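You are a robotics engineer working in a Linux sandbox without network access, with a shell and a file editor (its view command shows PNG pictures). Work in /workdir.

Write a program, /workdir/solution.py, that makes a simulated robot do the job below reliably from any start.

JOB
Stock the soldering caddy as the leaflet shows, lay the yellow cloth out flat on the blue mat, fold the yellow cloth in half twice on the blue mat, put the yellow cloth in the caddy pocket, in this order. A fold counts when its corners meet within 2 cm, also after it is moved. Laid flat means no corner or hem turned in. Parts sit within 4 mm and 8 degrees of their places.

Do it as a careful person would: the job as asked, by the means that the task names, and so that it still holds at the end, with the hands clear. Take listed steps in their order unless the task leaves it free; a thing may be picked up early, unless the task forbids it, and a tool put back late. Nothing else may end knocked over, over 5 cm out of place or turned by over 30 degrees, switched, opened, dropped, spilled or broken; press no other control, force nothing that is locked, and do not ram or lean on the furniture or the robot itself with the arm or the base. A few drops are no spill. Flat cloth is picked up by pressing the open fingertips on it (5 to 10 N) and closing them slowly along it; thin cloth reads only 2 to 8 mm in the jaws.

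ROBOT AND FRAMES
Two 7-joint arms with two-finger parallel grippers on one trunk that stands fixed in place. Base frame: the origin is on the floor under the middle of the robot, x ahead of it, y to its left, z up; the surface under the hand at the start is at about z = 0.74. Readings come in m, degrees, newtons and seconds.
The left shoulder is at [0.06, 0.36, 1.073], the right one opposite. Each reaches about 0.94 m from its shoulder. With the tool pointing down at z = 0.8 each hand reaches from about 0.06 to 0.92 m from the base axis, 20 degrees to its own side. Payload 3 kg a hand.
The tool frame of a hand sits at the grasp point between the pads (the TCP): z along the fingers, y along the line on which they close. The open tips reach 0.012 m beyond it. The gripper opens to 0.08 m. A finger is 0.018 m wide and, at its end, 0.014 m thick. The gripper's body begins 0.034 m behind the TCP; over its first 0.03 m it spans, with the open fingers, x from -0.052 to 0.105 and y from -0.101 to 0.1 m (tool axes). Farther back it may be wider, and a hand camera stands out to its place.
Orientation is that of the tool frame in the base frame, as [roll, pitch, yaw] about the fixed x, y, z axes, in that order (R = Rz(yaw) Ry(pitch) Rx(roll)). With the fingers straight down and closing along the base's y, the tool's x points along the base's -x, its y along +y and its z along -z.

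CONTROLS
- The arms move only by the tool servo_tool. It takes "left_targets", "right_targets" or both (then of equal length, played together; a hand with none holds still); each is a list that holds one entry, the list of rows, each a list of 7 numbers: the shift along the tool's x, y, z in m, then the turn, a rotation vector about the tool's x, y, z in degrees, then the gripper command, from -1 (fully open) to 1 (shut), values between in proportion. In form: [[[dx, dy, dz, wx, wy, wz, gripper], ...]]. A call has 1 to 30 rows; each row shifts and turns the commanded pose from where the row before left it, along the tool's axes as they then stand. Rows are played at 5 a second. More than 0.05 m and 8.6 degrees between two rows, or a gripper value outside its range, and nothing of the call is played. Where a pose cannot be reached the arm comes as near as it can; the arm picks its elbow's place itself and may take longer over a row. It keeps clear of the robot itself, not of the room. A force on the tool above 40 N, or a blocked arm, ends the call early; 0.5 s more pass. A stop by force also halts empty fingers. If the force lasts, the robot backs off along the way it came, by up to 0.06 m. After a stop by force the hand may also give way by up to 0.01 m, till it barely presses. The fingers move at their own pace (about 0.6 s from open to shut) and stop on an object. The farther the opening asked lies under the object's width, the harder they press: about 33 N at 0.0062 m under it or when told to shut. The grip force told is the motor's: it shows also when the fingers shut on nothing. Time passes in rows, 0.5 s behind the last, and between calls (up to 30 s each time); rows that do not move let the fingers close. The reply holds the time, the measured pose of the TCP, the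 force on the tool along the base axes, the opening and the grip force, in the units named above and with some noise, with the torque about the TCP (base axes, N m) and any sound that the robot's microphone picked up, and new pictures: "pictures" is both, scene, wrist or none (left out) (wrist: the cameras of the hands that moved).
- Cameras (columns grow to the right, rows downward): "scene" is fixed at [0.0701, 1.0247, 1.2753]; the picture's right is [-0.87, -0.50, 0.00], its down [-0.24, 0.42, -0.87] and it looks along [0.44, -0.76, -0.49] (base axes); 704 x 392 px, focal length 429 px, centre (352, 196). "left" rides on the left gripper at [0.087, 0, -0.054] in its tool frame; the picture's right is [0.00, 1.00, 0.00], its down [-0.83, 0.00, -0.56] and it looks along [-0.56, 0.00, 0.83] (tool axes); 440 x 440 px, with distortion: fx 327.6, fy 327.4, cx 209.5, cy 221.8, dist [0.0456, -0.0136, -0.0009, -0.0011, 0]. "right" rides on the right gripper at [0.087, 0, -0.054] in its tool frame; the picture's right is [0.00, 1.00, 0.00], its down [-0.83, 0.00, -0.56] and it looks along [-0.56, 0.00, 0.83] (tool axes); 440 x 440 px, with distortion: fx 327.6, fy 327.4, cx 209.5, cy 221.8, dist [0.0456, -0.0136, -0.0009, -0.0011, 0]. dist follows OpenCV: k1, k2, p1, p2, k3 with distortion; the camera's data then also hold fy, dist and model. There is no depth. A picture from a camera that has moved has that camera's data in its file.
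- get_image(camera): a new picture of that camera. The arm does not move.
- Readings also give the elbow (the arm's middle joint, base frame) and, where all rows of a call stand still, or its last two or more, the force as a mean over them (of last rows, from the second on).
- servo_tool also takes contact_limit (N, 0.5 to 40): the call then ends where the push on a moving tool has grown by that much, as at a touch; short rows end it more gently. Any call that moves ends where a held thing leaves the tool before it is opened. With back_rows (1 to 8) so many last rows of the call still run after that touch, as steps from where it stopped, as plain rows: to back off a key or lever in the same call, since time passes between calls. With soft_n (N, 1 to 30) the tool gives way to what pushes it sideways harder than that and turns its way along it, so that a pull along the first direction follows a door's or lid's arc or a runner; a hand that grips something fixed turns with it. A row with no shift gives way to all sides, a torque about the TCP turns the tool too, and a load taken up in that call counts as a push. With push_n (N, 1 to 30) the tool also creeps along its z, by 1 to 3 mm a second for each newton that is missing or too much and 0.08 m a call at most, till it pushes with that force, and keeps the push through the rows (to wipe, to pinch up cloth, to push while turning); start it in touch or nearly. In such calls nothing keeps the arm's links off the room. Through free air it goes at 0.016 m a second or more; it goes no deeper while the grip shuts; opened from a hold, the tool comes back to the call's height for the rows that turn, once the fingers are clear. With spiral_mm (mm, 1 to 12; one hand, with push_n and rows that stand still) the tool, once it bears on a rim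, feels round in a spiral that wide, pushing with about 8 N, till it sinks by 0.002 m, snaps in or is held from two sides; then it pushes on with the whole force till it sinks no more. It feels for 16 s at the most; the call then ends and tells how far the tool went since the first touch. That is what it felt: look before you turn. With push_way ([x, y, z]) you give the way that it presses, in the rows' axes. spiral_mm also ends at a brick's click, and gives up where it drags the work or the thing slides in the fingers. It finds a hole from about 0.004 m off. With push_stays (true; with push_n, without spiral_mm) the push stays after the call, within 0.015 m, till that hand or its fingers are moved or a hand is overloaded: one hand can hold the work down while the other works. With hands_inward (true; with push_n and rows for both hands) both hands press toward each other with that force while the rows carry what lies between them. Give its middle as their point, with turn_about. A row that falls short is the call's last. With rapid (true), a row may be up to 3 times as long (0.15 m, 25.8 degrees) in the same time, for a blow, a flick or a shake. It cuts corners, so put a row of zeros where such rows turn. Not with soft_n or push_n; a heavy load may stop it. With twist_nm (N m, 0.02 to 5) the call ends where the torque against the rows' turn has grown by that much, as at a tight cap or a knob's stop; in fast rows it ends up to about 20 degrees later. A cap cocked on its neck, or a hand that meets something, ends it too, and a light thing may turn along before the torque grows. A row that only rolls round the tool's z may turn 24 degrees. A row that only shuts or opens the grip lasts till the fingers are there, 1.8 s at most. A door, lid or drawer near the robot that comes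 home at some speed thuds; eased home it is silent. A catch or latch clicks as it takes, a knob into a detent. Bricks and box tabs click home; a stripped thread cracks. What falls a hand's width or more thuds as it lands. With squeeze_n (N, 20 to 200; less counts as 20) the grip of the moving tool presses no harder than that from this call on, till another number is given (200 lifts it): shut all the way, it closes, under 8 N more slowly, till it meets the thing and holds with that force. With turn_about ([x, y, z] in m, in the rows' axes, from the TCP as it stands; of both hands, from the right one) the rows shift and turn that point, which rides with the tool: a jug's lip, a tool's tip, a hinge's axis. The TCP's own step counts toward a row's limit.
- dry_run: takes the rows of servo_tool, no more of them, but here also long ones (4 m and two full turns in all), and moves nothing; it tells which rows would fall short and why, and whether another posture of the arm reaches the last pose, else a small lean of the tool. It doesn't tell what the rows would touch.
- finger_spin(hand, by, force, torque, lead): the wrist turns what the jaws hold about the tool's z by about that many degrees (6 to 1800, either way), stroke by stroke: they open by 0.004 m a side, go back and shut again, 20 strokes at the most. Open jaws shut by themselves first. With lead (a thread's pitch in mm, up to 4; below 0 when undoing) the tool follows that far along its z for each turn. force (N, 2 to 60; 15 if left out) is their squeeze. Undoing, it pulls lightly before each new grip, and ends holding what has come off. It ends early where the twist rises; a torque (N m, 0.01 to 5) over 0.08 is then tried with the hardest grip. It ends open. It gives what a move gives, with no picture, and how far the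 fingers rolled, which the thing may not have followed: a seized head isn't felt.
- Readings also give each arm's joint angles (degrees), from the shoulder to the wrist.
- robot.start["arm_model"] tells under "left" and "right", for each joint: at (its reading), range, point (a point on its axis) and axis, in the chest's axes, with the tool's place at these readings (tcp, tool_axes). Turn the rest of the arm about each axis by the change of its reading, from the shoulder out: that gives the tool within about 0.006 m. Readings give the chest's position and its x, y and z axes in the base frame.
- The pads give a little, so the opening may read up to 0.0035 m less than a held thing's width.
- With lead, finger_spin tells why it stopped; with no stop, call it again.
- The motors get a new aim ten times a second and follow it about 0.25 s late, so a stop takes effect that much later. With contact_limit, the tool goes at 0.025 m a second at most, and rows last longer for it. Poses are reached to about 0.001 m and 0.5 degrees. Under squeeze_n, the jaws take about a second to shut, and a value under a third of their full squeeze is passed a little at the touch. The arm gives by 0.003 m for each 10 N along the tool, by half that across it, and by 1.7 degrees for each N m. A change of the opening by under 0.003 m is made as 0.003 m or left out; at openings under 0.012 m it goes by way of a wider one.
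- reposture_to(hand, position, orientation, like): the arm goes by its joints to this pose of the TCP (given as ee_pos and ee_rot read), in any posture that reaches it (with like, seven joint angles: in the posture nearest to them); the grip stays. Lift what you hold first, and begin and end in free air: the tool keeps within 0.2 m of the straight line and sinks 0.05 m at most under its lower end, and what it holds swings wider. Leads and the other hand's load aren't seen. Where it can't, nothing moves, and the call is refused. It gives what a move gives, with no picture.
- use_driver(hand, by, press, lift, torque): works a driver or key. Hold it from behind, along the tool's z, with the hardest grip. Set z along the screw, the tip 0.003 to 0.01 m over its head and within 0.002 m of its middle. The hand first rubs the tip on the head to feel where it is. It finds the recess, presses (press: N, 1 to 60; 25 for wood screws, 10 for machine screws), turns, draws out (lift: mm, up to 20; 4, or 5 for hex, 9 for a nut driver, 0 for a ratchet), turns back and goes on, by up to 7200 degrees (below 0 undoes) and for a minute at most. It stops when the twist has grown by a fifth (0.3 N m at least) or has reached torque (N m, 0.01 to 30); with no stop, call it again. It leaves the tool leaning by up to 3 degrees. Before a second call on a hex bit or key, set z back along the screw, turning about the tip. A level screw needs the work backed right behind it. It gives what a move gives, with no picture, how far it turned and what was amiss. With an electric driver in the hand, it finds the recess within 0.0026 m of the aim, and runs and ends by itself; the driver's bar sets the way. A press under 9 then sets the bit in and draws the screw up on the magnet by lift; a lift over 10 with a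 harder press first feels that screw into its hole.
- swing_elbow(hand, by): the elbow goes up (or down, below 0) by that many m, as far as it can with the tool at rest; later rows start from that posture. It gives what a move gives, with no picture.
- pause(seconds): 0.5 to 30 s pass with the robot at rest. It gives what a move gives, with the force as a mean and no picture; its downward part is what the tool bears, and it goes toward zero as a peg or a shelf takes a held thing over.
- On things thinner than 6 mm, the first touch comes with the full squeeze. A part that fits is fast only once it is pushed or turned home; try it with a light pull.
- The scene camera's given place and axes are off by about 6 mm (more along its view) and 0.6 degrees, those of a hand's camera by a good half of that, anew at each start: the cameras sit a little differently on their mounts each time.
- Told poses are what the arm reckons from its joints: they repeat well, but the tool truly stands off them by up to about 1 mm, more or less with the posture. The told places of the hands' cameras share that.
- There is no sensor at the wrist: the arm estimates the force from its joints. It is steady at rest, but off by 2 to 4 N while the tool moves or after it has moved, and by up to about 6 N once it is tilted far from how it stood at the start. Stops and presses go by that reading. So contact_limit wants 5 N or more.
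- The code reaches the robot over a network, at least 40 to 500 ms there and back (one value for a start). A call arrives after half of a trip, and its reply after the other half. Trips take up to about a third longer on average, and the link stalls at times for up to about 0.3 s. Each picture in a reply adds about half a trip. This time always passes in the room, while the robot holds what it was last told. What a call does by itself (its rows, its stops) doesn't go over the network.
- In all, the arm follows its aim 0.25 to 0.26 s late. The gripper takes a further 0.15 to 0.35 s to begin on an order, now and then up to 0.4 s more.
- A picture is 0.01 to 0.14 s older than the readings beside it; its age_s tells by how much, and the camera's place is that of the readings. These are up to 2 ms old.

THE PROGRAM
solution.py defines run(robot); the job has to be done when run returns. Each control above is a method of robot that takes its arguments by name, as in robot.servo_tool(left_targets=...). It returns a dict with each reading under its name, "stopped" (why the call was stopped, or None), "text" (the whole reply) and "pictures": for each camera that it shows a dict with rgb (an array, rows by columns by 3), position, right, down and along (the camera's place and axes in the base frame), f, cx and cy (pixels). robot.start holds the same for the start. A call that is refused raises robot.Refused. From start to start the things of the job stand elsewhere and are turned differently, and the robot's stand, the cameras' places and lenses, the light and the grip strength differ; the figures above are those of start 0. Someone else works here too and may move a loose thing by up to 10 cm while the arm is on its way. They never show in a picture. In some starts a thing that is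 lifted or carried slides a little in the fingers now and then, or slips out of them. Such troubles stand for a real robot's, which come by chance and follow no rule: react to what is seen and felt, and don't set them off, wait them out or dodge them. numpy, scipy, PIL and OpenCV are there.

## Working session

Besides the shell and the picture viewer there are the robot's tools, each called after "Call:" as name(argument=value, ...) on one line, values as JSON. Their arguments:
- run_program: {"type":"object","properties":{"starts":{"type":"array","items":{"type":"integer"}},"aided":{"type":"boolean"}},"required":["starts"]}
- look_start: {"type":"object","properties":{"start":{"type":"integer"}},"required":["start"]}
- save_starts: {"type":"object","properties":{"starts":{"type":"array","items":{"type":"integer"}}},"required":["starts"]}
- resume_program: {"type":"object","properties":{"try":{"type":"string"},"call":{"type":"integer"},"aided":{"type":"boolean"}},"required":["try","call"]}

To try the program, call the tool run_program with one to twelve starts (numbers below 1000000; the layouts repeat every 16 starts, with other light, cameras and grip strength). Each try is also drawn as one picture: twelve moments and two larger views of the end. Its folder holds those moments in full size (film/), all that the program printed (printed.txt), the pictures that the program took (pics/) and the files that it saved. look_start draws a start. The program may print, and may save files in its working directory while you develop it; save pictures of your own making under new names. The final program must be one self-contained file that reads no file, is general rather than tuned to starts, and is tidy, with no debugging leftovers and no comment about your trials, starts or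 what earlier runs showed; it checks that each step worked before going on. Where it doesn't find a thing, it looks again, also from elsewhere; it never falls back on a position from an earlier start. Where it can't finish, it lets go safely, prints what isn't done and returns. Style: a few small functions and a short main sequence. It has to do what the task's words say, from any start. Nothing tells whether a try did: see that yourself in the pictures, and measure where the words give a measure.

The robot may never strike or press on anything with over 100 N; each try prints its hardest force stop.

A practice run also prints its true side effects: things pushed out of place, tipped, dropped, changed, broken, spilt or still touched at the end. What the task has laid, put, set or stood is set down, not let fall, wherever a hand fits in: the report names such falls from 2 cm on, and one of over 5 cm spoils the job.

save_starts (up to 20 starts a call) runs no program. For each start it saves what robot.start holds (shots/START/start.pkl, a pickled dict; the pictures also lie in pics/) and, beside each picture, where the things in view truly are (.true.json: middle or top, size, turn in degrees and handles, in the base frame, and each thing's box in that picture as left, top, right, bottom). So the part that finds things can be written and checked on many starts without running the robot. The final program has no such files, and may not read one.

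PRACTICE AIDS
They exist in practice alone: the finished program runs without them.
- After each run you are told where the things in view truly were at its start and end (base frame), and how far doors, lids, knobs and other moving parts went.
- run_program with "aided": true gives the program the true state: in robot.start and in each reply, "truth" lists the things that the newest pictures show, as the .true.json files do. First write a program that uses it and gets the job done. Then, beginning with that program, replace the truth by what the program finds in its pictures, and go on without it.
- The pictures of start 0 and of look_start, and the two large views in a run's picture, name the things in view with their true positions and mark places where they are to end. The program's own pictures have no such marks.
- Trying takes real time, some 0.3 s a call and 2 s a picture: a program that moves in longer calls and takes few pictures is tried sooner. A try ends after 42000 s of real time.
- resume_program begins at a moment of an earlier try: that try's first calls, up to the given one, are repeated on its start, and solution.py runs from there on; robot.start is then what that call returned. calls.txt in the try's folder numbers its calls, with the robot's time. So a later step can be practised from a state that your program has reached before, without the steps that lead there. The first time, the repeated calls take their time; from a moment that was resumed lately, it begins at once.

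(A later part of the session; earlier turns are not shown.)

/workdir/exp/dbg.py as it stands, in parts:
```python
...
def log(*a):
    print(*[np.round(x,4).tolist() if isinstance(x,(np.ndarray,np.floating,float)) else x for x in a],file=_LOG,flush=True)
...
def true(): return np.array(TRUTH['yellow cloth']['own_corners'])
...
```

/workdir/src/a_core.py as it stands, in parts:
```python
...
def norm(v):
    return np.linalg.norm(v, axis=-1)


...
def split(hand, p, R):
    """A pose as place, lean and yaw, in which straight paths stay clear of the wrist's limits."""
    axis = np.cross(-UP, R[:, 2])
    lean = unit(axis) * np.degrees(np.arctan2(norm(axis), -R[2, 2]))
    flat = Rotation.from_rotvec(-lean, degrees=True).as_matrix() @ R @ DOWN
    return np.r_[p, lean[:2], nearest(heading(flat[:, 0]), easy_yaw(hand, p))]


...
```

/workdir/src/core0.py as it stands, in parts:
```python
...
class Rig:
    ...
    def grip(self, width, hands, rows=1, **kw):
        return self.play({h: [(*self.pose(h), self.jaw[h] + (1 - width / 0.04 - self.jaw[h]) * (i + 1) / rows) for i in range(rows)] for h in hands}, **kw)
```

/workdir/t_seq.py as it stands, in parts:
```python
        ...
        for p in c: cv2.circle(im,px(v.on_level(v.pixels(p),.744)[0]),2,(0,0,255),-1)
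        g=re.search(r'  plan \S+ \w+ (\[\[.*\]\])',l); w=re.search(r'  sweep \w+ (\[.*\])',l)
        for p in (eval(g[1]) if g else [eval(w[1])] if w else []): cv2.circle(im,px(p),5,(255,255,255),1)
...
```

```bash
cd /workdir
grep -n -E "^(state|close|  plan|pinched|tightened|  laid|  sweep)" runs/039_start653/log.txt | cut -c1-330 | head -40; cat t_ops.py
```

```text
21:  plan swab box 5.17 114 153 pick [0.431, 0.381, 0.817, 0.0, -0.0, 43.743] 0.0106 put [0.612, 0.175, 0.821, 0.0, -0.0, 0.084] 0.0645 w [0.042, 0.054]
32:  plan mask bottle 5.21 411 200 pick [0.613, 0.415, 0.789, -0.0, 0.0, 45.0] 0.0550 put [0.654, 0.541, 0.779, -0.0, 0.0, 45.0] 0.0949 w [0.024, 0.036]
41:  plan cleaner bottle 4.94 38 215 pick [0.763, 0.403, 0.76, -0.456, -14.993, -1.744] 0.0090 put [0.463, 0.543, 0.76, -13.213, -7.101, -61.744] 0.0407 w [0.04, 0.052]
50:  plan cleaner bottle 3.21 170 109 pick [0.454, 0.561, 0.76, 26.425, 14.203, 118.256] 0.0072 put [0.454, 0.561, 0.786, -60.0, -0.033, 90.032] 0.0959 w [0.04, 0.052]
59:  plan cleaner bottle 5.33 453 201 pick [0.454, 0.561, 0.806, 0.0, -0.0, -90.0] 0.1030 put [0.612, 0.237, 0.819, 0.0, -0.0, -89.916] 0.0310 w [0.04, 0.052]
73:  plan cleaner bottle 5.33 456 201 pick [0.454, 0.563, 0.806, -0.0, -0.0, -90.0] 0.1050 put [0.612, 0.237, 0.819, 0.0, -0.0, -89.916] 0.0310 w [0.04, 0.052]
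83:  plan flux bottle 4.73 17 102 pick [0.684, 0.24, 0.793, -0.0, 15.0, 0.0] 0.0320 put [0.56, 0.175, 0.807, -3.904, 14.483, 15.084] 0.0072 w [0.028, 0.04]
91:  plan solder tube 5.03 776 210 pick [0.419, 0.436, 0.809, -0.0, -0.0, 0.0] 0.0618 put [0.56, 0.237, 0.823, -0.0, -0.0, 0.084] 0.0210 w [0.02, 0.032]
100:  plan braid box 5.33 92 21 pick [0.441, 0.321, 0.793, 0.0, -0.0, 0.684] 0.0354 put [0.512, 0.175, 0.797, 0.0, -0.0, 0.084] 0.0104 w [0.048, 0.06]
120:  plan paste jar 5.34 126 211 pick [0.536, 0.327, 0.785, 0.0, 0.0, -90.0] 0.0270 put [0.613, 0.621, 0.775, 0.0, 0.0, -90.0] 0.0480 w [0.034, 0.046]
132:  plan tinner pot 5.34 630 202 pick [0.504, 0.387, 0.776, 0.0, -0.0, -105.0] 0.0354 put [0.594, 0.481, 0.766, 0.0, -0.0, -105.0] 0.0196 w [0.045, 0.057]
394:state [[0.673, -0.178, 0.741], [0.602, -0.247, 0.741], [0.518, -0.182, 0.741], [0.623, -0.124, 0.755]] open 0.27 top 0.797 
398:state [[0.673, -0.178, 0.741], [0.602, -0.247, 0.741], [0.518, -0.182, 0.741], [0.623, -0.124, 0.755]] open 0.27 top 0.797 
400:  sweep right [0.4689, -0.1717] False
401:pinched Pinch 1 stretch [0.01] t 938.9 real 2477 | r [0.5044, -0.18, 0.7553] F [-2.0, -1.4, 5.0] w 0.0033
402:state [[0.487, -0.191, 0.746], [0.55, -0.313, 0.741], [0.577, -0.435, 0.742], [0.591, -0.283, 0.76]] open 0.35 top 0.774 
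404:  plan 0.1331 left [[0.5544, -0.2466], [0.6135, -0.431]] 0.066
405:pinched Pinch 1 stretch [0.3  0.06] t 969.7 real 2723 | l [0.5273, -0.2712, 0.7546] F [-1.4, 1.6, 4.4] w 0.0048 | r [0.5768, -0.4331, 0.7595] F [-3.6, -1.1, 13.7] w 0.0033
422:tightened 0.169 to 0.214 t 986.9 real 2893 | l [0.6341, -0.156, 1.0422] F [-0.2, -3.6, 0.7] w 0.0044 | r [0.6532, -0.3754, 1.0426] F [0.8, 2.0, -1.1] w 0.0026
423:  laid flipped True
425:state [[0.447, -0.081, 0.741], [0.531, -0.148, 0.741], [0.427, -0.401, 0.746], [0.466, -0.269, 0.777]] open 0.42 top 0.783 
427:  plan 1.1462 right [[0.5311, -0.2063], [0.4746, -0.4217]] 0.093
430:pinched Pinch 1 stretch [ 0.24 -0.08] t 1031.6 real 3152 | l [0.4975, -0.2021, 0.7537] F [-0.5, -0.2, 1.9] w 0.003 | r [0.441, -0.4077, 0.7556] F [0.9, -2.0, 1.1] w 0.0111
432:tightened 0.213 to 0.247 t 1040.0 real 3226 | l [0.6318, -0.1386, 1.0428] F [-1.0, -2.7, 0.7] w 0.003 | r [0.655, -0.3908, 1.0421] F [0.1, 0.4, 0.2] w 0.0111
433:  laid flipped True
435:state [[0.684, -0.143, 0.742], [0.389, -0.121, 0.746], [0.479, -0.387, 0.748], [0.651, -0.415, 0.742]] open 0.86 top 0.763 
437:  plan 2.9781 right [[0.6833, -0.1522], [0.6505, -0.406]] 0.1341
439:pinched Pinch 1 stretch [0.31 0.09] t 1074.6 real 3384 | l [0.6511, -0.1515, 0.7569] F [-1.9, 0.9, 4.7] w 0.0078 | r [0.6181, -0.4014, 0.7541] F [-0.8, -3.0, 1.0] w 0.003
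440:tightened 0.252 to 0.279 t 1081.2 real 3434 | l [0.6313, -0.1268, 1.0423] F [-0.7, -4.2, 0.8] w 0.0037 | r [0.656, -0.4048, 1.042] F [0.2, 3.1, 0.8] w 0.003
441:  laid flipped True
442:state [[0.383, -0.147, 0.745], [0.677, -0.117, 0.741], [0.705, -0.409, 0.741], [0.418, -0.43, 0.754]] open 1.0 top 0.754 
444:close [[0.383, -0.147, 0.745], [0.677, -0.117, 0.741], [0.705, -0.409, 0.741], [0.418, -0.43, 0.754]] open 1.0 top 0.754 
448:close [[0.383, -0.147, 0.745], [0.677, -0.117, 0.741], [0.705, -0.409, 0.741], [0.414, -0.431, 0.754]] open 1.0 top 0.755 
453:pinched Ridge 1 stretch [0.22 0.05] t 1137.5 real 3613 | l [0.532, -0.1507, 0.7536] F [-1.7, 0.2, 5.7] w 0.003 | r [0.5554, -0.4013, 0.756] F [-0.7, -4.3, 5.2] w 0.0026
455:tightened 0.252 to 0.252 t 1143.9 real 3655 | l [0.4783, -0.0933, 0.8971] F [-2.8, -1.8, 0.0] w 0.003 | r [0.3307, -0.3044, 0.9018] F [2.3, 0.5, 1.0] w 0.0026
458:close [[0.536, -0.111, 0.747], [0.534, -0.112, 0.743], [0.366, -0.354, 0.741], [0.371, -0.349, 0.754]] open 0.51 top 0.756 
464:pinched HemRidge 2 stretch [0.22 0.1 ] t 1190.0 real 3931 | l [0.4565, -0.236, 0.7563] F [0.4, 0.8, 4.5] w 0.0044 | r [0.5524, -0.3024, 0.7564] F [0.2, -2.1, 5.2] w 0.0052
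465:tightened 0.117 to 0.126 t 1196.5 real 4005 | l [0.7084, -0.1642, 0.9001] F [-0.3, -0.3, 0.3] w 0.0041 | r [0.7715, -0.2731, 0.9004] F [-0.5, 0.1, 0.7] w 0.0019
468:close [[0.632, -0.208, 0.751], [0.629, -0.198, 0.746], [0.629, -0.201, 0.741], [0.627, -0.218, 0.741]] open 0.26 top 0.766 
472:pinched Pinch 4 stretch [0.29 0.1 ] t 1228.9 real 4174 | l [0.53, -0.2731, 0.758] F [0.6, -4.3, 6.4] w 0.0037 | r [0.5928, -0.3717, 0.7575] F [3.2, -1.6, 5.6] w 0.0041
# stats of spreads: t_ops.py RUN..
import sys,re,glob,numpy as np
R=[]
for run in sys.argv[1:]:
  for f in sorted(glob.glob(f'runs/{run}_start*/log.txt')):
    op=None; a=None
    for l in open(f):
        if l.startswith('state'):
            b=float(l.split('open ')[1].split()[0])
            if op and 'kind' in op: op['to']=b; R.append(op)
            op={'from':b,'f':f[5:17],'stop':0}
        elif op is None: continue
        elif l.startswith('  plan'): op['worth']=float(l.split()[1]); op['kind']='P'
        elif l.startswith('  sweep'): op['kind']='SW'
        elif l.startswith('pinched') and 'w' not in op:
            op['w']=[float(x)*1000 for x in re.findall(r' w ([0-9.]+)',l)]; m=re.search(r'stretch \[(.*?)\]',l); op['st']=min(map(float,m[1].split())) if m else np.nan
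        elif 'laid flipped' in l: op['flip']='True' in l
        elif l.startswith('  STOP') and 'changed by as much' not in l: op['stop']+=1
        elif l.startswith('AIM'): op=None
P=[o for o in R if o['kind']=='P' and 'flip' in o]
def show(t,S):
    if S: print('%-34s n%3d  from %.2f to %.2f  gain>.12: %2d  loss<-.05: %2d  >=.97: %d'%(t,len(S),np.mean([o['from'] for o in S]),np.mean([o['to'] for o in S]),sum(o['to']-o['from']>.12 for o in S),sum(o['to']-o['from']<-.05 for o in S),sum(o['to']>=.97 for o in S)))
for lo,hi in((0,.45),(.45,.8),(.8,1.1)):
    S=[o for o in P if lo<=o['from']<hi]
    for fl in (True,False): show(f'{lo}-{hi} flip {fl}',[o for o in S if o['flip']==fl])
    for a,b in((0,3.15),(3.15,4.5),(4.5,99)): show(f'   wmax {a}-{b}',[o for o in S if a<=max(o['w'])<b])
    for a,b in((-1,.1),(.1,.5),(.5,1.3),(1.3,2.4),(2.4,9)): show(f'   worth {a}-{b}',[o for o in S if a<=o['worth']<b])
    show('   stops',[o for o in S if o['stop']]); show('   no stops',[o for o in S if not o['stop']])
show('sweeps',[o for o in R if o['kind']=='SW'])
```

```bash
cd /workdir; cat > t_lip.py <<'E'
# lips after F spreads vs. grip. t_lip.py RUNS
import sys,re,glob,numpy as np
R=[]
for run in sys.argv[1:]:
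  for f in sorted(glob.glob(f'runs/{run}_start*/log.txt')):
    op=None
    for l in open(f):
        if l.startswith('state'):
            c=np.array(eval(l[6:l.index(' open')])); b=float(l.split('open ')[1].split()[0])
            if op and op.get('flip') and 'w' in op and 'pts' in op: op['after']=c; op['to']=b; R.append(op)
            op={'c':c,'from':b,'f':f[5:17]}
        elif op is None: continue
        elif l.startswith('close') and 'pts' not in op: op['c']=np.array(eval(l[6:l.index(' open')]))
        elif l.startswith('  plan'): op['pts']=np.array(eval(re.search(r'(\[\[.*\]\])',l)[1]))
        elif l.startswith('pinched') and 'w' not in op:
            op['w']=[float(x)*1000 for x in re.findall(r' w ([0-9.]+)',l)]; op['tcp']=np.array([eval(x) for x in re.findall(r'\| [lr] (\[.*?\])',l)])
        elif 'laid flipped' in l: op['flip']='True' in l
        elif l.startswith('AIM'): op=None
rows=[]
for o in R:
    if o['to']<.85: continue
    for k in (0,1):
        p=o['pts'][k]; t=o['tcp'][k,:2]; n=(p-t)/np.linalg.norm(p-t); e=np.array([-n[1],n[0]]); e*=np.sign(e@(o['pts'][1-k]-p))
        i=np.argmin(np.linalg.norm(o['c'][:,:2]-p,axis=1)); d=o['c'][i,:2]-t
        if np.linalg.norm(o['c'][i,:2]-p)>.035: continue
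        rows.append((o['f'],'LR'[k],i,round(-d@e*1000),round(d@n*1000),round((o['c'][i,2]-.74)*1000),round(o['w'][k],1),round((o['after'][i,2]-.74)*1000),o['from'],o['to']))
print('hand corner inset bite z0 w z')
for r in sorted(rows,key=lambda r:(r[7])): print(*r)
E
python3 t_lip.py 033 038 039 | awk '{printf "%s%s", $0, (NR%2? "   ||  ":"\n")}' | sed 's/_start/_/g'
```

```text
hand corner inset bite z0 w z   ||  033_515 R 3 0 0 1 3.5 1 0.49 0.93
033_520 R 3 30 32 11 2.8 1 0.94 0.97   ||  038_580 L 0 26 28 3 2.9 1 0.72 0.86
038_600 L 1 8 34 5 7.1 1 0.53 0.96   ||  038_623 R 1 34 39 2 2.8 1 0.49 0.88
038_637 R 3 6 34 8 1.7 1 0.42 0.91   ||  039_640 R 0 3 22 29 2.2 1 0.41 0.87
039_642 L 2 6 34 7 2.2 1 0.95 0.98   ||  039_651 L 0 26 41 1 3.9 1 0.73 0.99
039_651 R 3 4 25 18 2.7 1 0.73 0.99   ||  038_600 L 1 6 33 9 3.4 2 0.96 0.98
039_641 L 2 6 30 13 8.2 2 0.91 0.98   ||  039_641 L 0 8 34 5 2.9 4 0.7 0.98
039_652 R 2 24 32 11 2.9 4 0.64 0.85   ||  033_520 L 1 34 35 11 2.4 5 0.8 0.94
038_576 R 3 16 38 1 3.3 5 0.7 0.96   ||  038_595 L 2 6 33 4 2.5 5 0.58 0.98
038_600 L 2 8 35 1 11.5 5 0.96 0.96   ||  039_643 L 2 7 35 5 2.0 5 0.51 0.97
039_653 L 0 9 33 2 7.8 5 0.86 1.0   ||  039_643 R 2 11 34 2 2.3 6 0.83 0.88
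039_655 L 2 9 36 1 3.5 6 0.91 0.99   ||  039_640 L 0 10 38 1 2.8 7 0.67 0.92
039_655 R 1 8 36 3 10.6 7 0.49 0.96   ||  038_637 L 0 11 33 1 3.0 8 0.42 0.91
039_642 L 3 9 34 1 11.2 8 0.36 0.99   ||  039_652 R 2 4 33 12 3.2 8 0.95 0.93
039_653 L 0 10 36 5 3.7 8 0.68 0.97   ||  033_551 L 0 13 36 2 2.2 9 0.57 0.98
039_655 L 2 8 29 5 2.6 9 0.49 0.96   ||  038_582 L 2 5 32 1 2.9 10 0.56 0.96
038_582 R 1 13 40 26 3.2 10 0.56 0.96   ||  038_593 L 3 7 37 1 2.8 10 0.67 0.93
039_643 L 1 -8 8 1 3.6 10 0.83 0.88   ||  033_525 R 1 15 24 1 3.6 11 0.85 0.93
038_576 L 0 14 33 6 3.7 11 0.7 0.96   ||  038_580 R 2 14 32 8 2.9 11 0.86 1.0
039_646 L 0 19 21 1 4.9 11 0.71 0.97   ||  038_580 R 1 12 31 10 2.3 12 0.72 0.86
038_631 R 1 10 36 2 9.5 12 0.83 0.98   ||  039_641 R 3 8 36 1 3.6 12 0.91 0.98
039_642 L 3 25 37 1 3.2 12 0.5 0.97   ||  039_650 R 1 8 36 4 2.8 12 0.52 1.0
038_600 R 3 10 31 1 2.8 13 0.98 0.99   ||  038_602 R 3 11 37 1 4.3 13 0.84 0.94
038_623 L 3 15 35 6 2.8 13 0.96 0.98   ||  039_641 R 2 6 35 6 2.5 13 0.98 1.0
039_642 R 0 8 37 1 4.0 13 0.5 0.97   ||  039_642 R 0 -12 15 6 4.0 13 0.69 0.95
039_652 R 3 9 37 2 2.5 13 0.85 0.95   ||  039_652 R 3 7 36 1 4.3 13 0.93 0.96
038_602 L 2 10 34 1 2.9 14 0.84 0.94   ||  038_623 L 2 15 36 1 4.4 14 0.49 0.88
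038_623 R 0 16 37 1 4.0 14 0.96 0.98   ||  039_640 R 1 27 36 1 4.2 14 0.67 0.92
039_640 R 2 8 36 4 3.6 14 0.92 0.99   ||  039_642 L 1 14 30 1 7.2 14 0.69 0.95
039_650 L 2 9 34 1 2.8 14 0.52 1.0   ||  039_652 L 0 11 37 1 3.2 14 0.93 0.96
039_653 R 3 9 34 2 3.0 14 0.86 1.0   ||  039_653 R 1 9 37 1 3.0 14 0.68 0.97
039_641 L 1 6 18 1 2.5 15 0.98 1.0   ||  039_646 R 1 4 36 1 2.1 15 0.71 0.97
039_655 R 1 6 20 1 2.9 15 0.91 0.99   ||  038_580 L 3 14 37 2 2.9 16 0.86 1.0
038_600 L 2 9 37 1 3.1 16 0.98 0.99   ||  039_651 L 1 4 38 1 3.0 16 0.82 0.97
033_575 R 1 23 40 3 3.1 17 0.75 0.96   ||  039_640 L 3 -2 21 5 8.6 17 0.92 0.99
039_652 R 1 8 34 6 9.4 17 0.66 0.98   ||  039_642 R 3 -1 27 1 3.4 18 0.95 0.98
039_655 R 0 9 19 1 2.6 18 0.38 0.91   ||  038_595 L 3 7 39 1 3.6 19 0.98 0.97
038_600 R 3 -1 30 1 3.4 19 0.96 0.96   ||  039_640 L 1 24 30 3 4.0 21 0.41 0.87
039_643 R 1 -7 32 1 3.0 21 0.51 0.97   ||  039_653 L 2 31 37 2 5.2 29 0.4 0.94
```

```bash
cd /workdir
grep -n -E "STOP|^  plan [0-9-]|pinched|sweep|fetch" runs/039_start648/log.txt | cut -c1-260 | grep -v "changed by as much" | head -50; cat runs/039_start648/printed.txt | tail -20
```

```text
161:  sweep right [0.4779, -0.2904] False
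162:pinched Pinch 1 stretch [-0.03] t 458.0 real 1237 | r [0.4864, -0.2551, 0.7578] F [-0.9, -4.5, 4.7] w 0.0042
165:  plan 0.3102 left [[0.4538, -0.1804], [0.4854, -0.3369]] 0.0802
167:pinched Pinch 1 stretch [ 0.2  -0.01] t 500.7 real 1585 | l [0.4895, -0.1912, 0.7562] F [1.7, 0.4, 6.6] w 0.0029 | r [0.5214, -0.3357, 0.7573] F [-1.0, -2.4, 5.4] w 0.0018
173:  plan 0.9056 left [[0.5861, -0.1973], [0.5454, -0.3299]] 0.0588
174:pinched Pinch 1 stretch [ 0.24 -0.05] t 542.7 real 1803 | l [0.5498, -0.1971, 0.7551] F [1.7, 0.7, 6.7] w 0.0018 | r [0.5164, -0.3064, 0.7554] F [-7.1, -2.1, 17.3] w 0.0024
181:  plan 1.811 left [[0.551, -0.129], [0.5849, -0.2892]] 0.0805
182:pinched Pinch 1 stretch [0.18 0.02] t 587.8 real 2034 | l [0.5148, -0.1381, 0.755] F [0.9, 0.2, 5.8] w 0.0033 | r [0.5498, -0.2839, 0.7559] F [0.2, -0.2, 5.6] w 0.0081
189:  plan 0.8206 left [[0.3188, -0.1578], [0.3771, -0.3106]] 0.075
190:pinched Pinch 1 stretch [ 0.08 -0.1 ] t 632.6 real 2260 | l [0.3542, -0.1509, 0.7545] F [-2.9, -2.4, 7.4] w 0.0022 | r [0.4039, -0.2838, 0.7559] F [1.0, -0.5, 4.5] w 0.0026
197:  plan 0.153 left [[0.326, -0.1604], [0.404, -0.3396]] 0.0704
198:pinched Pinch 1 stretch [ 0.1  -0.09] t 679.0 real 2525 | l [0.3592, -0.1468, 0.7537] F [-0.2, -1.1, 4.9] w 0.0031 | r [0.4225, -0.3087, 0.7556] F [1.4, -1.2, 3.0] w 0.004
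199:  STOP 681.3 stopped in row 3 (left hand): the arm was blocked (arm near the other arm); the commanded pose is now the measured one
222:  sweep right [0.5722, -0.1258] False
223:pinched Pinch 1 stretch [0.07] t 733.7 real 2916 | r [0.5509, -0.1553, 0.7537] F [0.9, -1.4, 5.0] w 0.0024
227:  plan 0.4464 right [[0.6299, -0.2125], [0.5673, -0.4144]] 0.094
229:pinched Pinch 1 stretch [0.31 0.01] t 768.6 real 3123 | l [0.5938, -0.2098, 0.7549] F [2.8, -3.0, 4.5] w 0.0022 | r [0.5349, -0.3988, 0.7539] F [-0.4, -0.4, 7.2] w 0.0031
237:  plan 1.2404 right [[0.2952, -0.1109], [0.5669, -0.1989]] 0.0551
238:pinched Pinch 1 stretch [0.09 0.03] t 815.5 real 3390 | l [0.3049, -0.1451, 0.7544] F [0.6, -0.8, 5.2] w 0.0035 | r [0.5371, -0.2187, 0.7536] F [1.6, -1.0, 5.6] w 0.0031
249:  sweep right [0.5674, -0.2242] False
250:pinched Pinch 1 stretch [0.02] t 861.4 real 3639 | r [0.531, -0.2228, 0.7536] F [-0.2, -0.9, 1.3] w 0.0029
253:  plan 0.6269 left [[0.6353, -0.1681], [0.5904, -0.371]] 0.0965
254:  STOP 887.6 stopped in row 4 (left hand): the force on the tool passed its limit at 100 N (the readings are from after the stop); the commanded pose is now the me
258:  plan 0.5452 left [[0.5215, -0.0682], [0.6172, -0.2896]] 0.0566
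259:pinched Pinch 1 stretch [0.16 0.06] t 912.8 real 3862 | l [0.4995, -0.0973, 0.7535] F [2.8, 1.6, 8.3] w 0.002 | r [0.5844, -0.2773, 0.7542] F [3.1, -2.3, 6.6] w 0.0022
266:  sweep right [0.5192, -0.2054] False
267:pinched Pinch 1 stretch [-0.01] t 952.4 real 4135 | r [0.4925, -0.2309, 0.7534] F [-8.7, -3.3, 18.7] w 0.0024
272:  plan 0.4311 right [[0.5915, -0.1846], [0.5534, -0.4206]] 0.1009
273:pinched Pinch 1 stretch [ 0.27 -0.  ] t 990.9 real 4363 | l [0.5543, -0.1849, 0.7555] F [0.3, 0.8, 6.1] w 0.0033 | r [0.523, -0.4004, 0.7537] F [-1.1, 0.6, 5.6] w 0.0026
280:  plan -0.1382 right [[0.4302, -0.2012], [0.411, -0.3803]] 0.0975
281:pinched Pinch 1 stretch [ 0.16 -0.15] t 1033.9 real 4588 | l [0.3945, -0.194, 0.7543] F [2.4, 1.5, 4.4] w 0.0029 | r [0.375, -0.3726, 0.7541] F [1.5, -0.9, 4.9] w 0.0029
288:  plan 1.2859 right [[0.5999, -0.1573], [0.6037, -0.3107]] 0.0806
289:pinched Pinch 1 stretch [0.23 0.03] t 1079.9 real 4804 | l [0.5621, -0.1507, 0.7546] F [-2.9, 1.3, 8.5] w 0.0029 | r [0.5707, -0.2955, 0.7556] F [-0.9, -0.7, 6.6] w 0.0024
297:  plan 1.5199 right [[0.3877, -0.1741], [0.6154, -0.3423]] 0.08
298:pinched Pinch 1 stretch [0.17 0.06] t 1132.2 real 5092 | l [0.3633, -0.2022, 0.7536] F [-1.3, 0.2, 6.5] w 0.0062 | r [0.5861, -0.3632, 0.7536] F [2.0, -1.9, 5.1] w 0.0026
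304:  sweep right [0.5802, -0.1927] False
305:pinched Pinch 1 stretch [0.05] t 1173.0 real 5314 | r [0.5489, -0.2093, 0.7546] F [1.4, -1.3, 6.3] w 0.0029
309:  plan 0.7464 right [[0.649, -0.195], [0.582, -0.4081]] 0.0945
310:  STOP 1199.7 stopped in row 3 (left hand): the force on the tool passed its limit at 226 N (the readings are from after the stop); the commanded pose is now the me
315:  plan -0.2549 left [[0.4402, -0.2647], [0.4976, -0.3852]] 0.0688
316:pinched Pinch 1 stretch [0.22 0.04] t 1226.5 real 5513 | l [0.4755, -0.2551, 0.7582] F [1.3, -2.8, 8.8] w 0.0033 | r [0.5259, -0.3627, 0.7559] F [-1.0, -1.6, 3.3] w 0.0026
stock done 431.2
UNFINISHED time
```

```bash
cd /workdir; grep -n -E "STOP|^  plan [0-9-]|pinched|sweep|fetch|END " runs/039_start644/log.txt | cut -c1-230 | grep -v "changed by as much" | head -60; ls runs/039_start644
```

```text
436:END stock t 978.7 real 2441 | l [0.4729, 0.4823, 1.0675] F [-1.4, -0.3, 0.5] w 0.0797 | r [0.4199, -0.6598, 1.1002] F [-0.3, 0.2, -0.2] w 0.0799
444:  plan 0.0001 right [[0.5225, -0.1184], [0.4705, -0.2787]] 0.0907
445:pinched Pinch 1 stretch [ 0.15 -0.1 ] t 1012.5 real 2598 | l [0.487, -0.1144, 0.7553] F [1.2, 0.3, 6.2] w 0.0043 | r [0.4352, -0.2704, 0.7562] F [2.5, -4.1, 5.4] w 0.0077
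451:  plan 1.6636 left [[0.5944, -0.1194], [0.5496, -0.3132]] 0.1001
452:pinched Pinch 1 stretch [ 0.21 -0.01] t 1068.5 real 2999 | l [0.5583, -0.1161, 0.7543] F [-0.1, 2.2, 4.7] w 0.0029 | r [0.5161, -0.3015, 0.7554] F [1.0, 0.6, 5.3] w 0.0036
459:  plan 1.3154 right [[0.6283, -0.2128], [0.4894, -0.2881]] 0.0809
460:  STOP 1109.8 stopped in row 3 (left hand): the force on the tool passed its limit at 55 N (the readings are from after the stop); the commanded pose is now the mea
465:  plan 0.6484 left [[0.3565, -0.0994], [0.4591, -0.2473]] 0.1004
466:pinched Pinch 1 stretch [ 0.06 -0.02] t 1138.8 real 3354 | l [0.3891, -0.0821, 0.7548] F [1.0, -0.9, 3.3] w 0.0024 | r [0.4927, -0.2357, 0.7557] F [-0.8, -1.3, 2.7] w 0.0036
473:  sweep right [0.7216, -0.1587] False
475:  STOP 1174.8 stopped in row 2 (right hand): the force on the tool passed its limit at 50 N (the readings are from after the stop); the commanded pose is now the me
480:  plan -0.2131 left [[0.3712, -0.0817], [0.4399, -0.1958]] 0.0658
481:pinched Pinch 1 stretch [0.03 0.  ] t 1202.8 real 3616 | l [0.4035, -0.0658, 0.756] F [-1.3, 0.2, 4.8] w 0.0026 | r [0.4646, -0.1683, 0.7556] F [0.0, -1.9, 4.4] w 0.0029
489:  plan 0.5916 left [[0.3825, -0.0829], [0.4611, -0.2166]] 0.0714
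490:pinched Pinch 1 stretch [0.05 0.01] t 1249.5 real 3870 | l [0.4194, -0.0743, 0.7548] F [-1.4, 0.8, 5.5] w 0.0041 | r [0.4878, -0.1906, 0.7555] F [-0.2, -1.3, 3.0] w 0.0048
497:  sweep right [0.7024, -0.1739] False
498:pinched Pinch 1 stretch [0.17] t 1292.3 real 4157 | r [0.6668, -0.1721, 0.7539] F [-3.6, -0.6, 8.7] w 0.0036
503:  plan -0.2466 right [[0.4475, -0.2925], [0.5354, -0.4218]] 0.0576
505:pinched Pinch 1 stretch [0.26 0.07] t 1346.8 real 4468 | l [0.4838, -0.2879, 0.7547] F [-0.8, -0.2, 5.2] w 0.0041 | r [0.5574, -0.3908, 0.7552] F [-0.3, -1.1, 3.8] w 0.0019
508:  STOP 1358.7 stopped in row 15 (right hand): the force on the tool passed its limit at 48 N (the readings are from after the stop); the commanded pose is now the m
513:  plan 0.708 right [[0.6079, -0.187], [0.5178, -0.2887]] 0.074
514:  STOP 1388.0 stopped in row 5 (left hand): the force on the tool passed its limit at 57 N (the readings are from after the stop); the commanded pose is now the mea
519:  sweep right [0.6524, -0.1394] False
520:  STOP 1413.0 stopped in row 16 (right hand): the held thing left the tool; the commanded pose is now the measured one
521:pinched Pinch 1 stretch [0.13] t 1414.5 real 4775 | r [0.6207, -0.1407, 0.7551] F [-0.1, -0.4, 0.1] w 0.0036
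524:  plan -0.0096 right [[0.6194, -0.2358], [0.5471, -0.421]] 0.0612
525:pinched Pinch 1 stretch [ 0.31 -0.01] t 1446.4 real 4950 | l [0.5847, -0.2287, 0.7547] F [2.5, -0.4, 5.5] w 0.0029 | r [0.5296, -0.3887, 0.7545] F [-3.3, -2.3, 13.7] w 0.0029
532:  plan 0.301 left [[0.5667, -0.1079], [0.4863, -0.289]] 0.1066
533:pinched Pinch 1 stretch [ 0.19 -0.08] t 1493.3 real 5263 | l [0.5333, -0.0919, 0.7539] F [-0.8, 0.3, 5.9] w 0.0022 | r [0.4546, -0.2737, 0.7561] F [3.0, -0.1, 5.1] w 0.0038
539:  plan 0.3963 right [[0.604, -0.1164], [0.5505, -0.3306]] 0.1044
540:pinched Pinch 1 stretch [ 0.23 -0.01] t 1539.3 real 5541 | l [0.5675, -0.1202, 0.7534] F [-0.8, 2.8, 6.9] w 0.0024 | r [0.5187, -0.3447, 0.753] F [1.6, 0.3, 4.8] w 0.0024
546:  plan 0.2225 left [[0.3153, -0.0821], [0.4552, -0.2263]] 0.0849
547:pinched Pinch 1 stretch [ 0.03 -0.02] t 1587.3 real 5796 | l [0.3468, -0.0615, 0.7551] F [1.2, -1.7, 4.8] w 0.0036 | r [0.4869, -0.2067, 0.7552] F [1.2, 0.2, 4.0] w 0.0041
550:  STOP 1598.8 stopped in row 13 (right hand): the force on the tool passed its limit at 53 N (the readings are from after the stop); the commanded pose is now the m
551:  STOP 1600.5 stopped in row 4 (right hand): the force on the tool passed its limit at 53 N (the readings are from after the stop); the commanded pose is now the me
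555:  sweep right [0.5826, -0.1027] False
556:  STOP 1621.4 stopped in row 16 (right hand): the held thing left the tool; the commanded pose is now the measured one
557:pinched Pinch 1 stretch [0.13] t 1622.9 real 6086 | r [0.6109, -0.1246, 0.7602] F [0.1, -0.5, 2.6] w 0.0053
560:  plan -0.0223 right [[0.5296, -0.2417], [0.5767, -0.4481]] 0.0596
561:pinched Pinch 1 stretch [0.3  0.03] t 1655.5 real 6285 | l [0.5162, -0.2758, 0.755] F [-1.0, 1.1, 4.8] w 0.0026 | r [0.5456, -0.4656, 0.7532] F [-0.1, 2.0, 5.6] w 0.0022
564:  STOP 1667.5 stopped in row 6 (right hand): the force on the tool passed its limit at 40 N (the readings are from after the stop); the commanded pose is now the me
565:  STOP 1669.1 stopped in row 4 (right hand): the force on the tool passed its limit at 61 N (the readings are from after the stop); the commanded pose is now the me
569:  sweep right [0.7083, -0.1397] False
570:  STOP 1685.7 stopped in row 10 (right hand): the force on the tool passed its limit at 40 N (the readings are from after the stop); the commanded pose is now the m
574:  sweep right [0.7082, -0.1413] False
575:  STOP 1697.1 stopped in row 10 (right hand): the force on the tool passed its limit at 68 N (the readings are from after the stop); the commanded pose is now the m
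579:  sweep right [0.688, 0.1076] False
581:pinched Pinch 1 stretch [0.28] t 1719.2 real 6544 | r [0.658, 0.0902, 0.7549] F [2.1, -1.6, 6.5] w 0.0065
585:  plan 0.3907 left [[0.5873, -0.1233], [0.5717, -0.3398]] 0.099
586:  STOP 1747.5 stopped in row 6 (left hand): the force on the tool passed its limit at 176 N (the readings are from after the stop); the commanded pose is now the me
590:  plan 0.3375 left [[0.5463, -0.0795], [0.5734, -0.288]] 0.0902
591:  STOP 1773.1 stopped in row 15 (right hand): the force on the tool passed its limit at 53 N (the readings are from after the stop); the commanded pose is now the m
592:pinched Pinch 1 stretch [0.17 0.02] t 1774.7 real 6791 | l [0.5171, -0.0903, 0.754] F [-0.4, -0.3, 0.6] w 0.0036 | r [0.544, -0.2822, 0.7556] F [-0.5, -2.0, 0.9] w 0.0038
595:  STOP 1786.5 stopped in row 9 (right hand): the force on the tool passed its limit at 53 N (the readings are from after the stop); the commanded pose is now the me
596:  STOP 1788.3 stopped in row 4 (right hand): the force on the tool passed its limit at 58 N (the readings are from after the stop); the commanded pose is now the me
598:END stow_cloth t 1792.3 real 7044 | l [0.5231, 0.0044, 1.0172] F [-1.7, 0.8, 1.2] w 0.0305 | r [0.6557, -0.2129, 1.067] F [-0.3, -1.8, -0.7] w 0.0298
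calls.txt
film
film.png
log.txt
pics
printed.txt
solution.py
```

```bash
cd /workdir; sed -n '155,188p;251,257p;307,314p' runs/039_start648/log.txt | cut -c1-250; grep -n -E "^ *[0-9]+" runs/039_start648/calls.txt | awk '$0 ~ /119[0-9]\.|120[0-3]\./' | cut -c1-250 | head; python3 - <<'E'
import json,glob
for f in sorted(glob.glob('/workdir/shots/*/pics/*scene.true.json'))[:0]: print(f)
E
ls shots | head -30; sed -n 1,87p src/d_bench.py
```

```text
state [[0.587, -0.156, 0.749], [0.549, -0.227, 0.741], [0.441, -0.249, 0.741], [0.394, -0.144, 0.741]] open 0.25 top 0.802 
  place [0.225, -0.21] 20.0 [0.006, 0.115, 0.002, 0.285, 0.065, 0.002, 0.372, 0.302, 0.21, 0.002, 0.057, 0.28, 0.107, 0.177, 0.107, 0.097, 0.239, 0.283, 0.214, 0.133, 0.258]
  place [0.25, -0.195] 35.0 [0.037, 0.149, 0.034, 0.054, 0.097, 0.034, 0.18, 0.022, 0.181, 0.05, 0.333, 0.017, 0.077, 0.247, 0.014, 0.129]
  place [0.27, -0.21] 40.0 [0.091, 0.21, 0.037, 0.04, 0.097, 0.037, 0.257, 0.201, 0.069, 0.035, 0.038, 0.198, 0.223, 0.069, 0.112, 0.088]
state [[0.587, -0.156, 0.749], [0.549, -0.227, 0.741], [0.441, -0.249, 0.741], [0.394, -0.144, 0.741]] open 0.25 top 0.802 
  flat? 0.253 [0.1612, 0.1539] [0.007, 0.025, 0.048, 0.007] 0.0345
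  sweep right [0.4779, -0.2904] False
pinched Pinch 1 stretch [-0.03] t 458.0 real 1237 | r [0.4864, -0.2551, 0.7578] F [-0.9, -4.5, 4.7] w 0.0042
state [[0.455, -0.171, 0.741], [0.621, -0.227, 0.741], [0.494, -0.431, 0.744], [0.491, -0.246, 0.741]] open 0.33 top 0.777 
  flat? 0.338 [0.1893, 0.2298] [0.002, 0.002, 0.024, 0.098] 0.0709
  plan 0.3102 left [[0.4538, -0.1804], [0.4854, -0.3369]] 0.0802
  REGRIP left
pinched Pinch 1 stretch [ 0.2  -0.01] t 500.7 real 1585 | l [0.4895, -0.1912, 0.7562] F [1.7, 0.4, 6.6] w 0.0029 | r [0.5214, -0.3357, 0.7573] F [-1.0, -2.4, 5.4] w 0.0018
  STOP 508.4 stopped in row 11 (left hand): the force on the tool changed by as much as was asked; the commanded pose now lies on the row's line, as far along as t
tightened 0.148 to 0.178 t 508.4 real 1655 | l [0.5366, -0.1189, 1.0449] F [3.4, -5.3, 1.8] w 0.002 | r [0.5997, -0.2922, 1.0431] F [-0.9, 2.8, 1.7] w 0.0018
  laid flipped False
state [[0.3, -0.186, 0.746], [0.582, -0.189, 0.749], [0.45, -0.362, 0.741], [0.457, -0.265, 0.741]] open 0.47 top 0.786 
  flat? 0.46 [0.2721, 0.197] [0.0, 0.005, 0.055, 0.087] 0.0802
  plan 0.9056 left [[0.5861, -0.1973], [0.5454, -0.3299]] 0.0588
pinched Pinch 1 stretch [ 0.24 -0.05] t 542.7 real 1803 | l [0.5498, -0.1971, 0.7551] F [1.7, 0.7, 6.7] w 0.0018 | r [0.5164, -0.3064, 0.7554] F [-7.1, -2.1, 17.3] w 0.0024
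  STOP 550.5 stopped in row 7 (left hand): the force on the tool changed by as much as was asked; the commanded pose now lies on the row's line, as far along as th
tightened 0.114 to 0.124 t 550.5 real 1857 | l [0.5458, -0.1447, 1.0435] F [4.1, -2.6, 1.6] w 0.0018 | r [0.5914, -0.2667, 1.0437] F [-1.5, 1.7, 2.6] w 0.0024
  laid flipped True
  unwind left [32.9, -34.4, -37.4, 154.0, -24.0, 56.9, -45.9] [26.3, -31.9, -30.7, 153.9, -19.1, 55.6, -49.5]
state [[0.545, -0.12, 0.749], [0.276, -0.185, 0.741], [0.436, -0.315, 0.741], [0.585, -0.239, 0.761]] open 0.55 top 0.766 
  flat? 0.549 [0.2729, 0.1736] [0.006, 0.001, 0.001, 0.028] 0.0218
  plan 1.811 left [[0.551, -0.129], [0.5849, -0.2892]] 0.0805
pinched Pinch 1 stretch [0.18 0.02] t 587.8 real 2034 | l [0.5148, -0.1381, 0.755] F [0.9, 0.2, 5.8] w 0.0033 | r [0.5498, -0.2839, 0.7559] F [0.2, -0.2, 5.6] w 0.0081
  STOP 594.2 stopped in row 4 (left hand): the force on the tool changed by as much as was asked; the commanded pose now lies on the row's line, as far along as th
tightened 0.150 to 0.148 t 594.2 real 2085 | l [0.5425, -0.1333, 1.0437] F [3.2, -3.6, 3.1] w 0.0022 | r [0.595, -0.2778, 1.0434] F [0.1, -0.2, 0.7] w 0.0075
  laid flipped True
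  unwind left [43.3, -40.2, -46.8, 153.0, -32.3, 61.3, -38.7] [25.5, -31.5, -29.9, 153.8, -18.4, 55.6, -49.7]
state [[0.316, -0.152, 0.744], [0.593, -0.055, 0.741], [0.681, -0.275, 0.741], [0.479, -0.342, 0.741]] open 0.71 top 0.778 
  flat? 0.713 [0.2831, 0.2254] [0.004, 0.003, 0.003, 0.037] 0.0274
state [[0.553, -0.241, 0.748], [0.552, -0.405, 0.741], [0.5, -0.232, 0.741], [0.502, -0.076, 0.768]] open 0.62 top 0.779 
  flat? 0.642 [0.2176, 0.3166] [0.024, 0.042, 0.013, 0.09] 0.0632
  plan 0.6269 left [[0.6353, -0.1681], [0.5904, -0.371]] 0.0965
  STOP 887.6 stopped in row 4 (left hand): the force on the tool passed its limit at 100 N (the readings are from after the stop); the commanded pose is now the me
  PINCH FAILED
state [[0.553, -0.241, 0.748], [0.552, -0.405, 0.741], [0.5, -0.232, 0.741], [0.502, -0.076, 0.768]] open 0.62 top 0.779 
  flat? 0.643 [0.2179, 0.3198] [0.026, 0.044, 0.013, 0.09] 0.0633
state [[0.547, -0.228, 0.742], [0.548, -0.412, 0.741], [0.504, -0.242, 0.745], [0.541, -0.075, 0.759]] open 0.58 top 0.789 
  flat? 0.598 [0.199, 0.3201] [0.029, 0.059, 0.01, 0.086] 0.0606
  plan 0.7464 right [[0.649, -0.195], [0.582, -0.4081]] 0.0945
  STOP 1199.7 stopped in row 3 (left hand): the force on the tool passed its limit at 226 N (the readings are from after the stop); the commanded pose is now the me
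  PINCH FAILED
  unwind left [27.1, -32.1, -31.5, 154.0, -19.5, 55.7, -49.2] [27.0, -32.2, -31.4, 153.9, -19.5, 55.9, -49.1]
state [[0.547, -0.228, 0.742], [0.548, -0.412, 0.741], [0.504, -0.242, 0.745], [0.541, -0.075, 0.759]] open 0.58 top 0.789 
  flat? 0.598 [0.2071, 0.3152] [0.026, 0.06, 0.009, 0.088] 0.0621
491:491 1191.3 s servo_tool
492:492 1191.6 s get_image
493:493 1194.8 s servo_tool
494:494 1198.5 s servo_tool
495:495 1199.7 s servo_tool
496:496 1201.5 s servo_tool
497:497 1202.4 s servo_tool
0
1
10
11
12
13
14
15
2
3
4
5
6
7
8
9
# ---------------------------------------------------------------- the bench

CELL = 0.002
LEVELS = MAT + 0.0001 + np.r_[np.arange(0, 0.11, 0.002), np.arange(0.11, 0.28, 0.01)]
FIXTURES = [box((-0.135, -0.285, -0.032), (0.135, 0.215, -0.022)), box((-0.106, -0.271, -0.03), (0.106, 0.065, -0.018)),
            box((-0.122, -0.285, -0.03), (0.122, -0.27, -0.012)), box((-0.122, 0.06, -0.03), (0.122, 0.082, -0.012)),
            box((-0.106, -0.064, -0.02), (0.106, 0.065, 0)), box((-0.106, -0.271, -0.02), (0.106, -0.264, 0)),
            box((-0.106, -0.271, -0.02), (-0.1, 0, 0)), box((0.1, -0.271, -0.02), (0.106, 0, 0)),
            box((-0.2, -0.82, -0.032), (0.3, -0.775, 0.015))]
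SHELF = np.array([0.25, 0.11, 0.285])


class Bench:
    """Where the caddy and the parts are, and where the mat has been seen to be free."""

    def __init__(self, caddy, parts, views):
        self.caddy, self.parts = caddy, parts
        board = placed(np.mgrid[-0.12:0.12:0.005, 0.085:0.205:0.005, -0.022:-0.021].reshape(3, -1).T, caddy)
        self.grey = np.nanmedian(np.vstack([sample(view.rgb, view.pixels(board), np.nan) for view in views]), 0)
        self.grid = np.mgrid[-0.36:0.46:CELL, -0.8:0.66:CELL, 0:1][..., 0].transpose(1, 2, 0) + above(caddy[0], 0)
        self.free = self.grid[..., 0] < caddy[0][0] + np.where(self.grid[..., 1] < caddy[0][1] - 0.66, 0.28, 0.15)
        self.corner, self.pocket = placed(np.array([[-0.185, -0.285, 0], [0, -0.164, 0]]), caddy)[:, :2]

    def note(self, view):
        self.free |= sample((blue(view) | yellow(view)) & ~view.covered_by(view.fingers, 3), view.pixels(self.grid)) > 0.5
        return classify(view, self.parts, self.grey)

    def cells(self, points):
        return (points[..., :2] - self.grid[0, 0, :2]) / CELL

    def footprint(self, corners):
        mask = np.zeros(self.free.shape, np.uint8)
        return cv2.fillConvexPoly(mask, cv2.convexHull(np.int32(self.cells(corners)[:, ::-1] * 16)), 1, shift=4) > 0

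    def solids(self, but=()):
        return [solid for part in self.parts if part.pose and part not in but for solid in part.at()]

    def heights(self, solids):
        """The height of everything on the bench; what is not known behind the board is taken to rise like the leaflet."""
        for solid in solids:
            self.free |= cv2.dilate(np.uint8(self.footprint(solid)), np.ones((7, 7))) > 0
        patches = ndimage.label(self.free)[0]
        heights = MAT + np.clip(2.7 * CELL * (cv2.distanceTransform(np.uint8(patches != patches[0, 0]), cv2.DIST_L2, 5) - 1), 0, 0.265)
        for solid in [placed(corners, self.caddy) for corners in FIXTURES] + solids:
            faces, under = ConvexHull(solid).equations, self.footprint(solid)
            faces = faces[faces[:, 2] > 0.05]
            heights[under] = np.maximum(heights[under], ((self.grid[under][:, :2] @ faces[:, :2].T + faces[:, 3]) / -faces[:, 2]).min(1))
        return heights

    def under_shelf(self, pose):
        """Whether the hand keeps clear of the wall shelf behind the board."""
        return not (placed(placed(PALM_SKIN, pose), inverse(self.caddy)) > SHELF).all(1).any()

    def seat(self, part, yaw):
        return compose(self.caddy, (np.r_[part.hole, HOLE_FLOOR - CADDY_TOP + part.size[2] / 2], turn(UP, yaw)))


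def skin(solids, step):
    """Points all over the faces of convex solids."""
    weights = np.array([(a, b, 40 - a - b) for a in range(41) for b in range(41 - a)]) / 40
    points = np.vstack([weights @ corners[face] for corners in solids for face in ConvexHull(corners).simplices])
    return points[np.unique(np.round(points / step), axis=0, return_index=True)[1]]


PALM_SKIN = skin(PALM, 0.008)
FINGER_SKIN = skin([box((-0.009, 0, -0.008), (0.009, 0.014, 0.012)), box((-0.0105, 0.005, -0.034), (0.0105, 0.027, -0.008))], 0.003)


class Terrain:
    """The room that the bench leaves to a hand that comes straight down."""

    def __init__(self, bench, solids):
        self.bench, self.heights = bench, bench.heights(solids)
        gaps = [cv2.distanceTransform(np.uint8(self.heights < z), cv2.DIST_L2, 5) * CELL for z in LEVELS]
        self.gaps = np.array([0 * gaps[0]] + gaps, np.float32)

    def cell(self, points):
        return tuple(np.clip(np.int32(self.bench.cells(points) + 0.5), 0, np.array(self.heights.shape) - 1).T)

    def room(self, points):
        """The level distance from each point to anything that is as high."""
        return self.gaps[(np.searchsorted(LEVELS, points[:, 2]), *self.cell(points))] - CELL / 2

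    def room_for_hand(self, pose, opening):
        finger = FINGER_SKIN + [0, opening / 2, 0]
        return min(self.room(placed(np.r_[finger, finger * [1, -1, 1]], raised(pose, -0.001))).min(),
                   self.room(placed(PALM_SKIN, raised(pose, -0.003))).min() - 0.005)
```

```bash
cd /workdir; cat t_seq.py; python3 t_seq.py 039 200 9 648 644 646 640 && echo ok
```

```text
# rectified wide pictures at each 'state' with true corners and planned grips. t_seq.py RUN size ncols starts...
from off import *
import re
Z,N=int(sys.argv[2]),int(sys.argv[3]); rows=[]
for s in sys.argv[4:]:
    s,_,k=s.partition(':'); k=int(k or 0); run='runs/%s_start%s'%(sys.argv[1],s); b=np.array(start_truth(int(s))['caddy board']['centre'][:2])-[.185,.25]
    T=open(run+'/log.txt').read(); st=T.split('\nstate')[1:]
    mount=np.array(eval(re.search(r'SETUP \d+ (.*)',T)[1])[2])
    fs=[f for f in pics(run)[1:] if (v:=view(f)).R[2,2]<-.85 and abs(v.at[2]-1.21)<.008 and abs(v.at[1]-b[1]+.2)<.02 and abs(v.at[0]-b[0]-.075)<.02]
    ims=[]
    for l,f in list(zip(st,fs))[1+k:1+k+N]:
        c=np.array(eval(l[:l.index(' open')])); v=view(f); v.aim(mount); m=b+[.23,-.21]; h=.23
        gx,gy=np.meshgrid(np.linspace(h,-h,Z),np.linspace(h,-h,Z),indexing='ij'); P=np.stack([gx+m[0],gy+m[1],gx*0+.744],-1)
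        q=v.pixels(P).astype(np.float32); im=cv2.remap(v.shot['rgb'][:,:,::-1],q[...,0],q[...,1],cv2.INTER_AREA).astype(float)
        y=im[...,2]>im[...,0]*1.5; im[y]*=(np.clip(1+(im[y][:,2]/np.median(im[y][:,2])-1)*1.5,.2,1.6)*190/np.median(im[y][:,2]))[:,None]; im=np.uint8(np.clip(im,0,255))
        px=lambda w:(int((m[1]+h-w[1])/2/h*Z),int((m[0]+h-w[0])/2/h*Z))
        for p in c: cv2.circle(im,px(v.on_level(v.pixels(p),.744)[0]),2,(0,0,255),-1)
        g=re.search(r'  plan \S+ \w+ (\[\[.*\]\])',l); w=re.search(r'  sweep \w+ (\[.*\])',l)
        for p in (eval(g[1]) if g else [eval(w[1])] if w else []): cv2.circle(im,px(p),5,(255,255,255),1)
        cv2.putText(im,s+' '+os.path.basename(f)[:3],(2,10),0,.35,(255,255,255),1); ims.append(im)
    rows+=ims+[ims[0]*0]*(N-len(ims))
grid(rows,N)
ok
```

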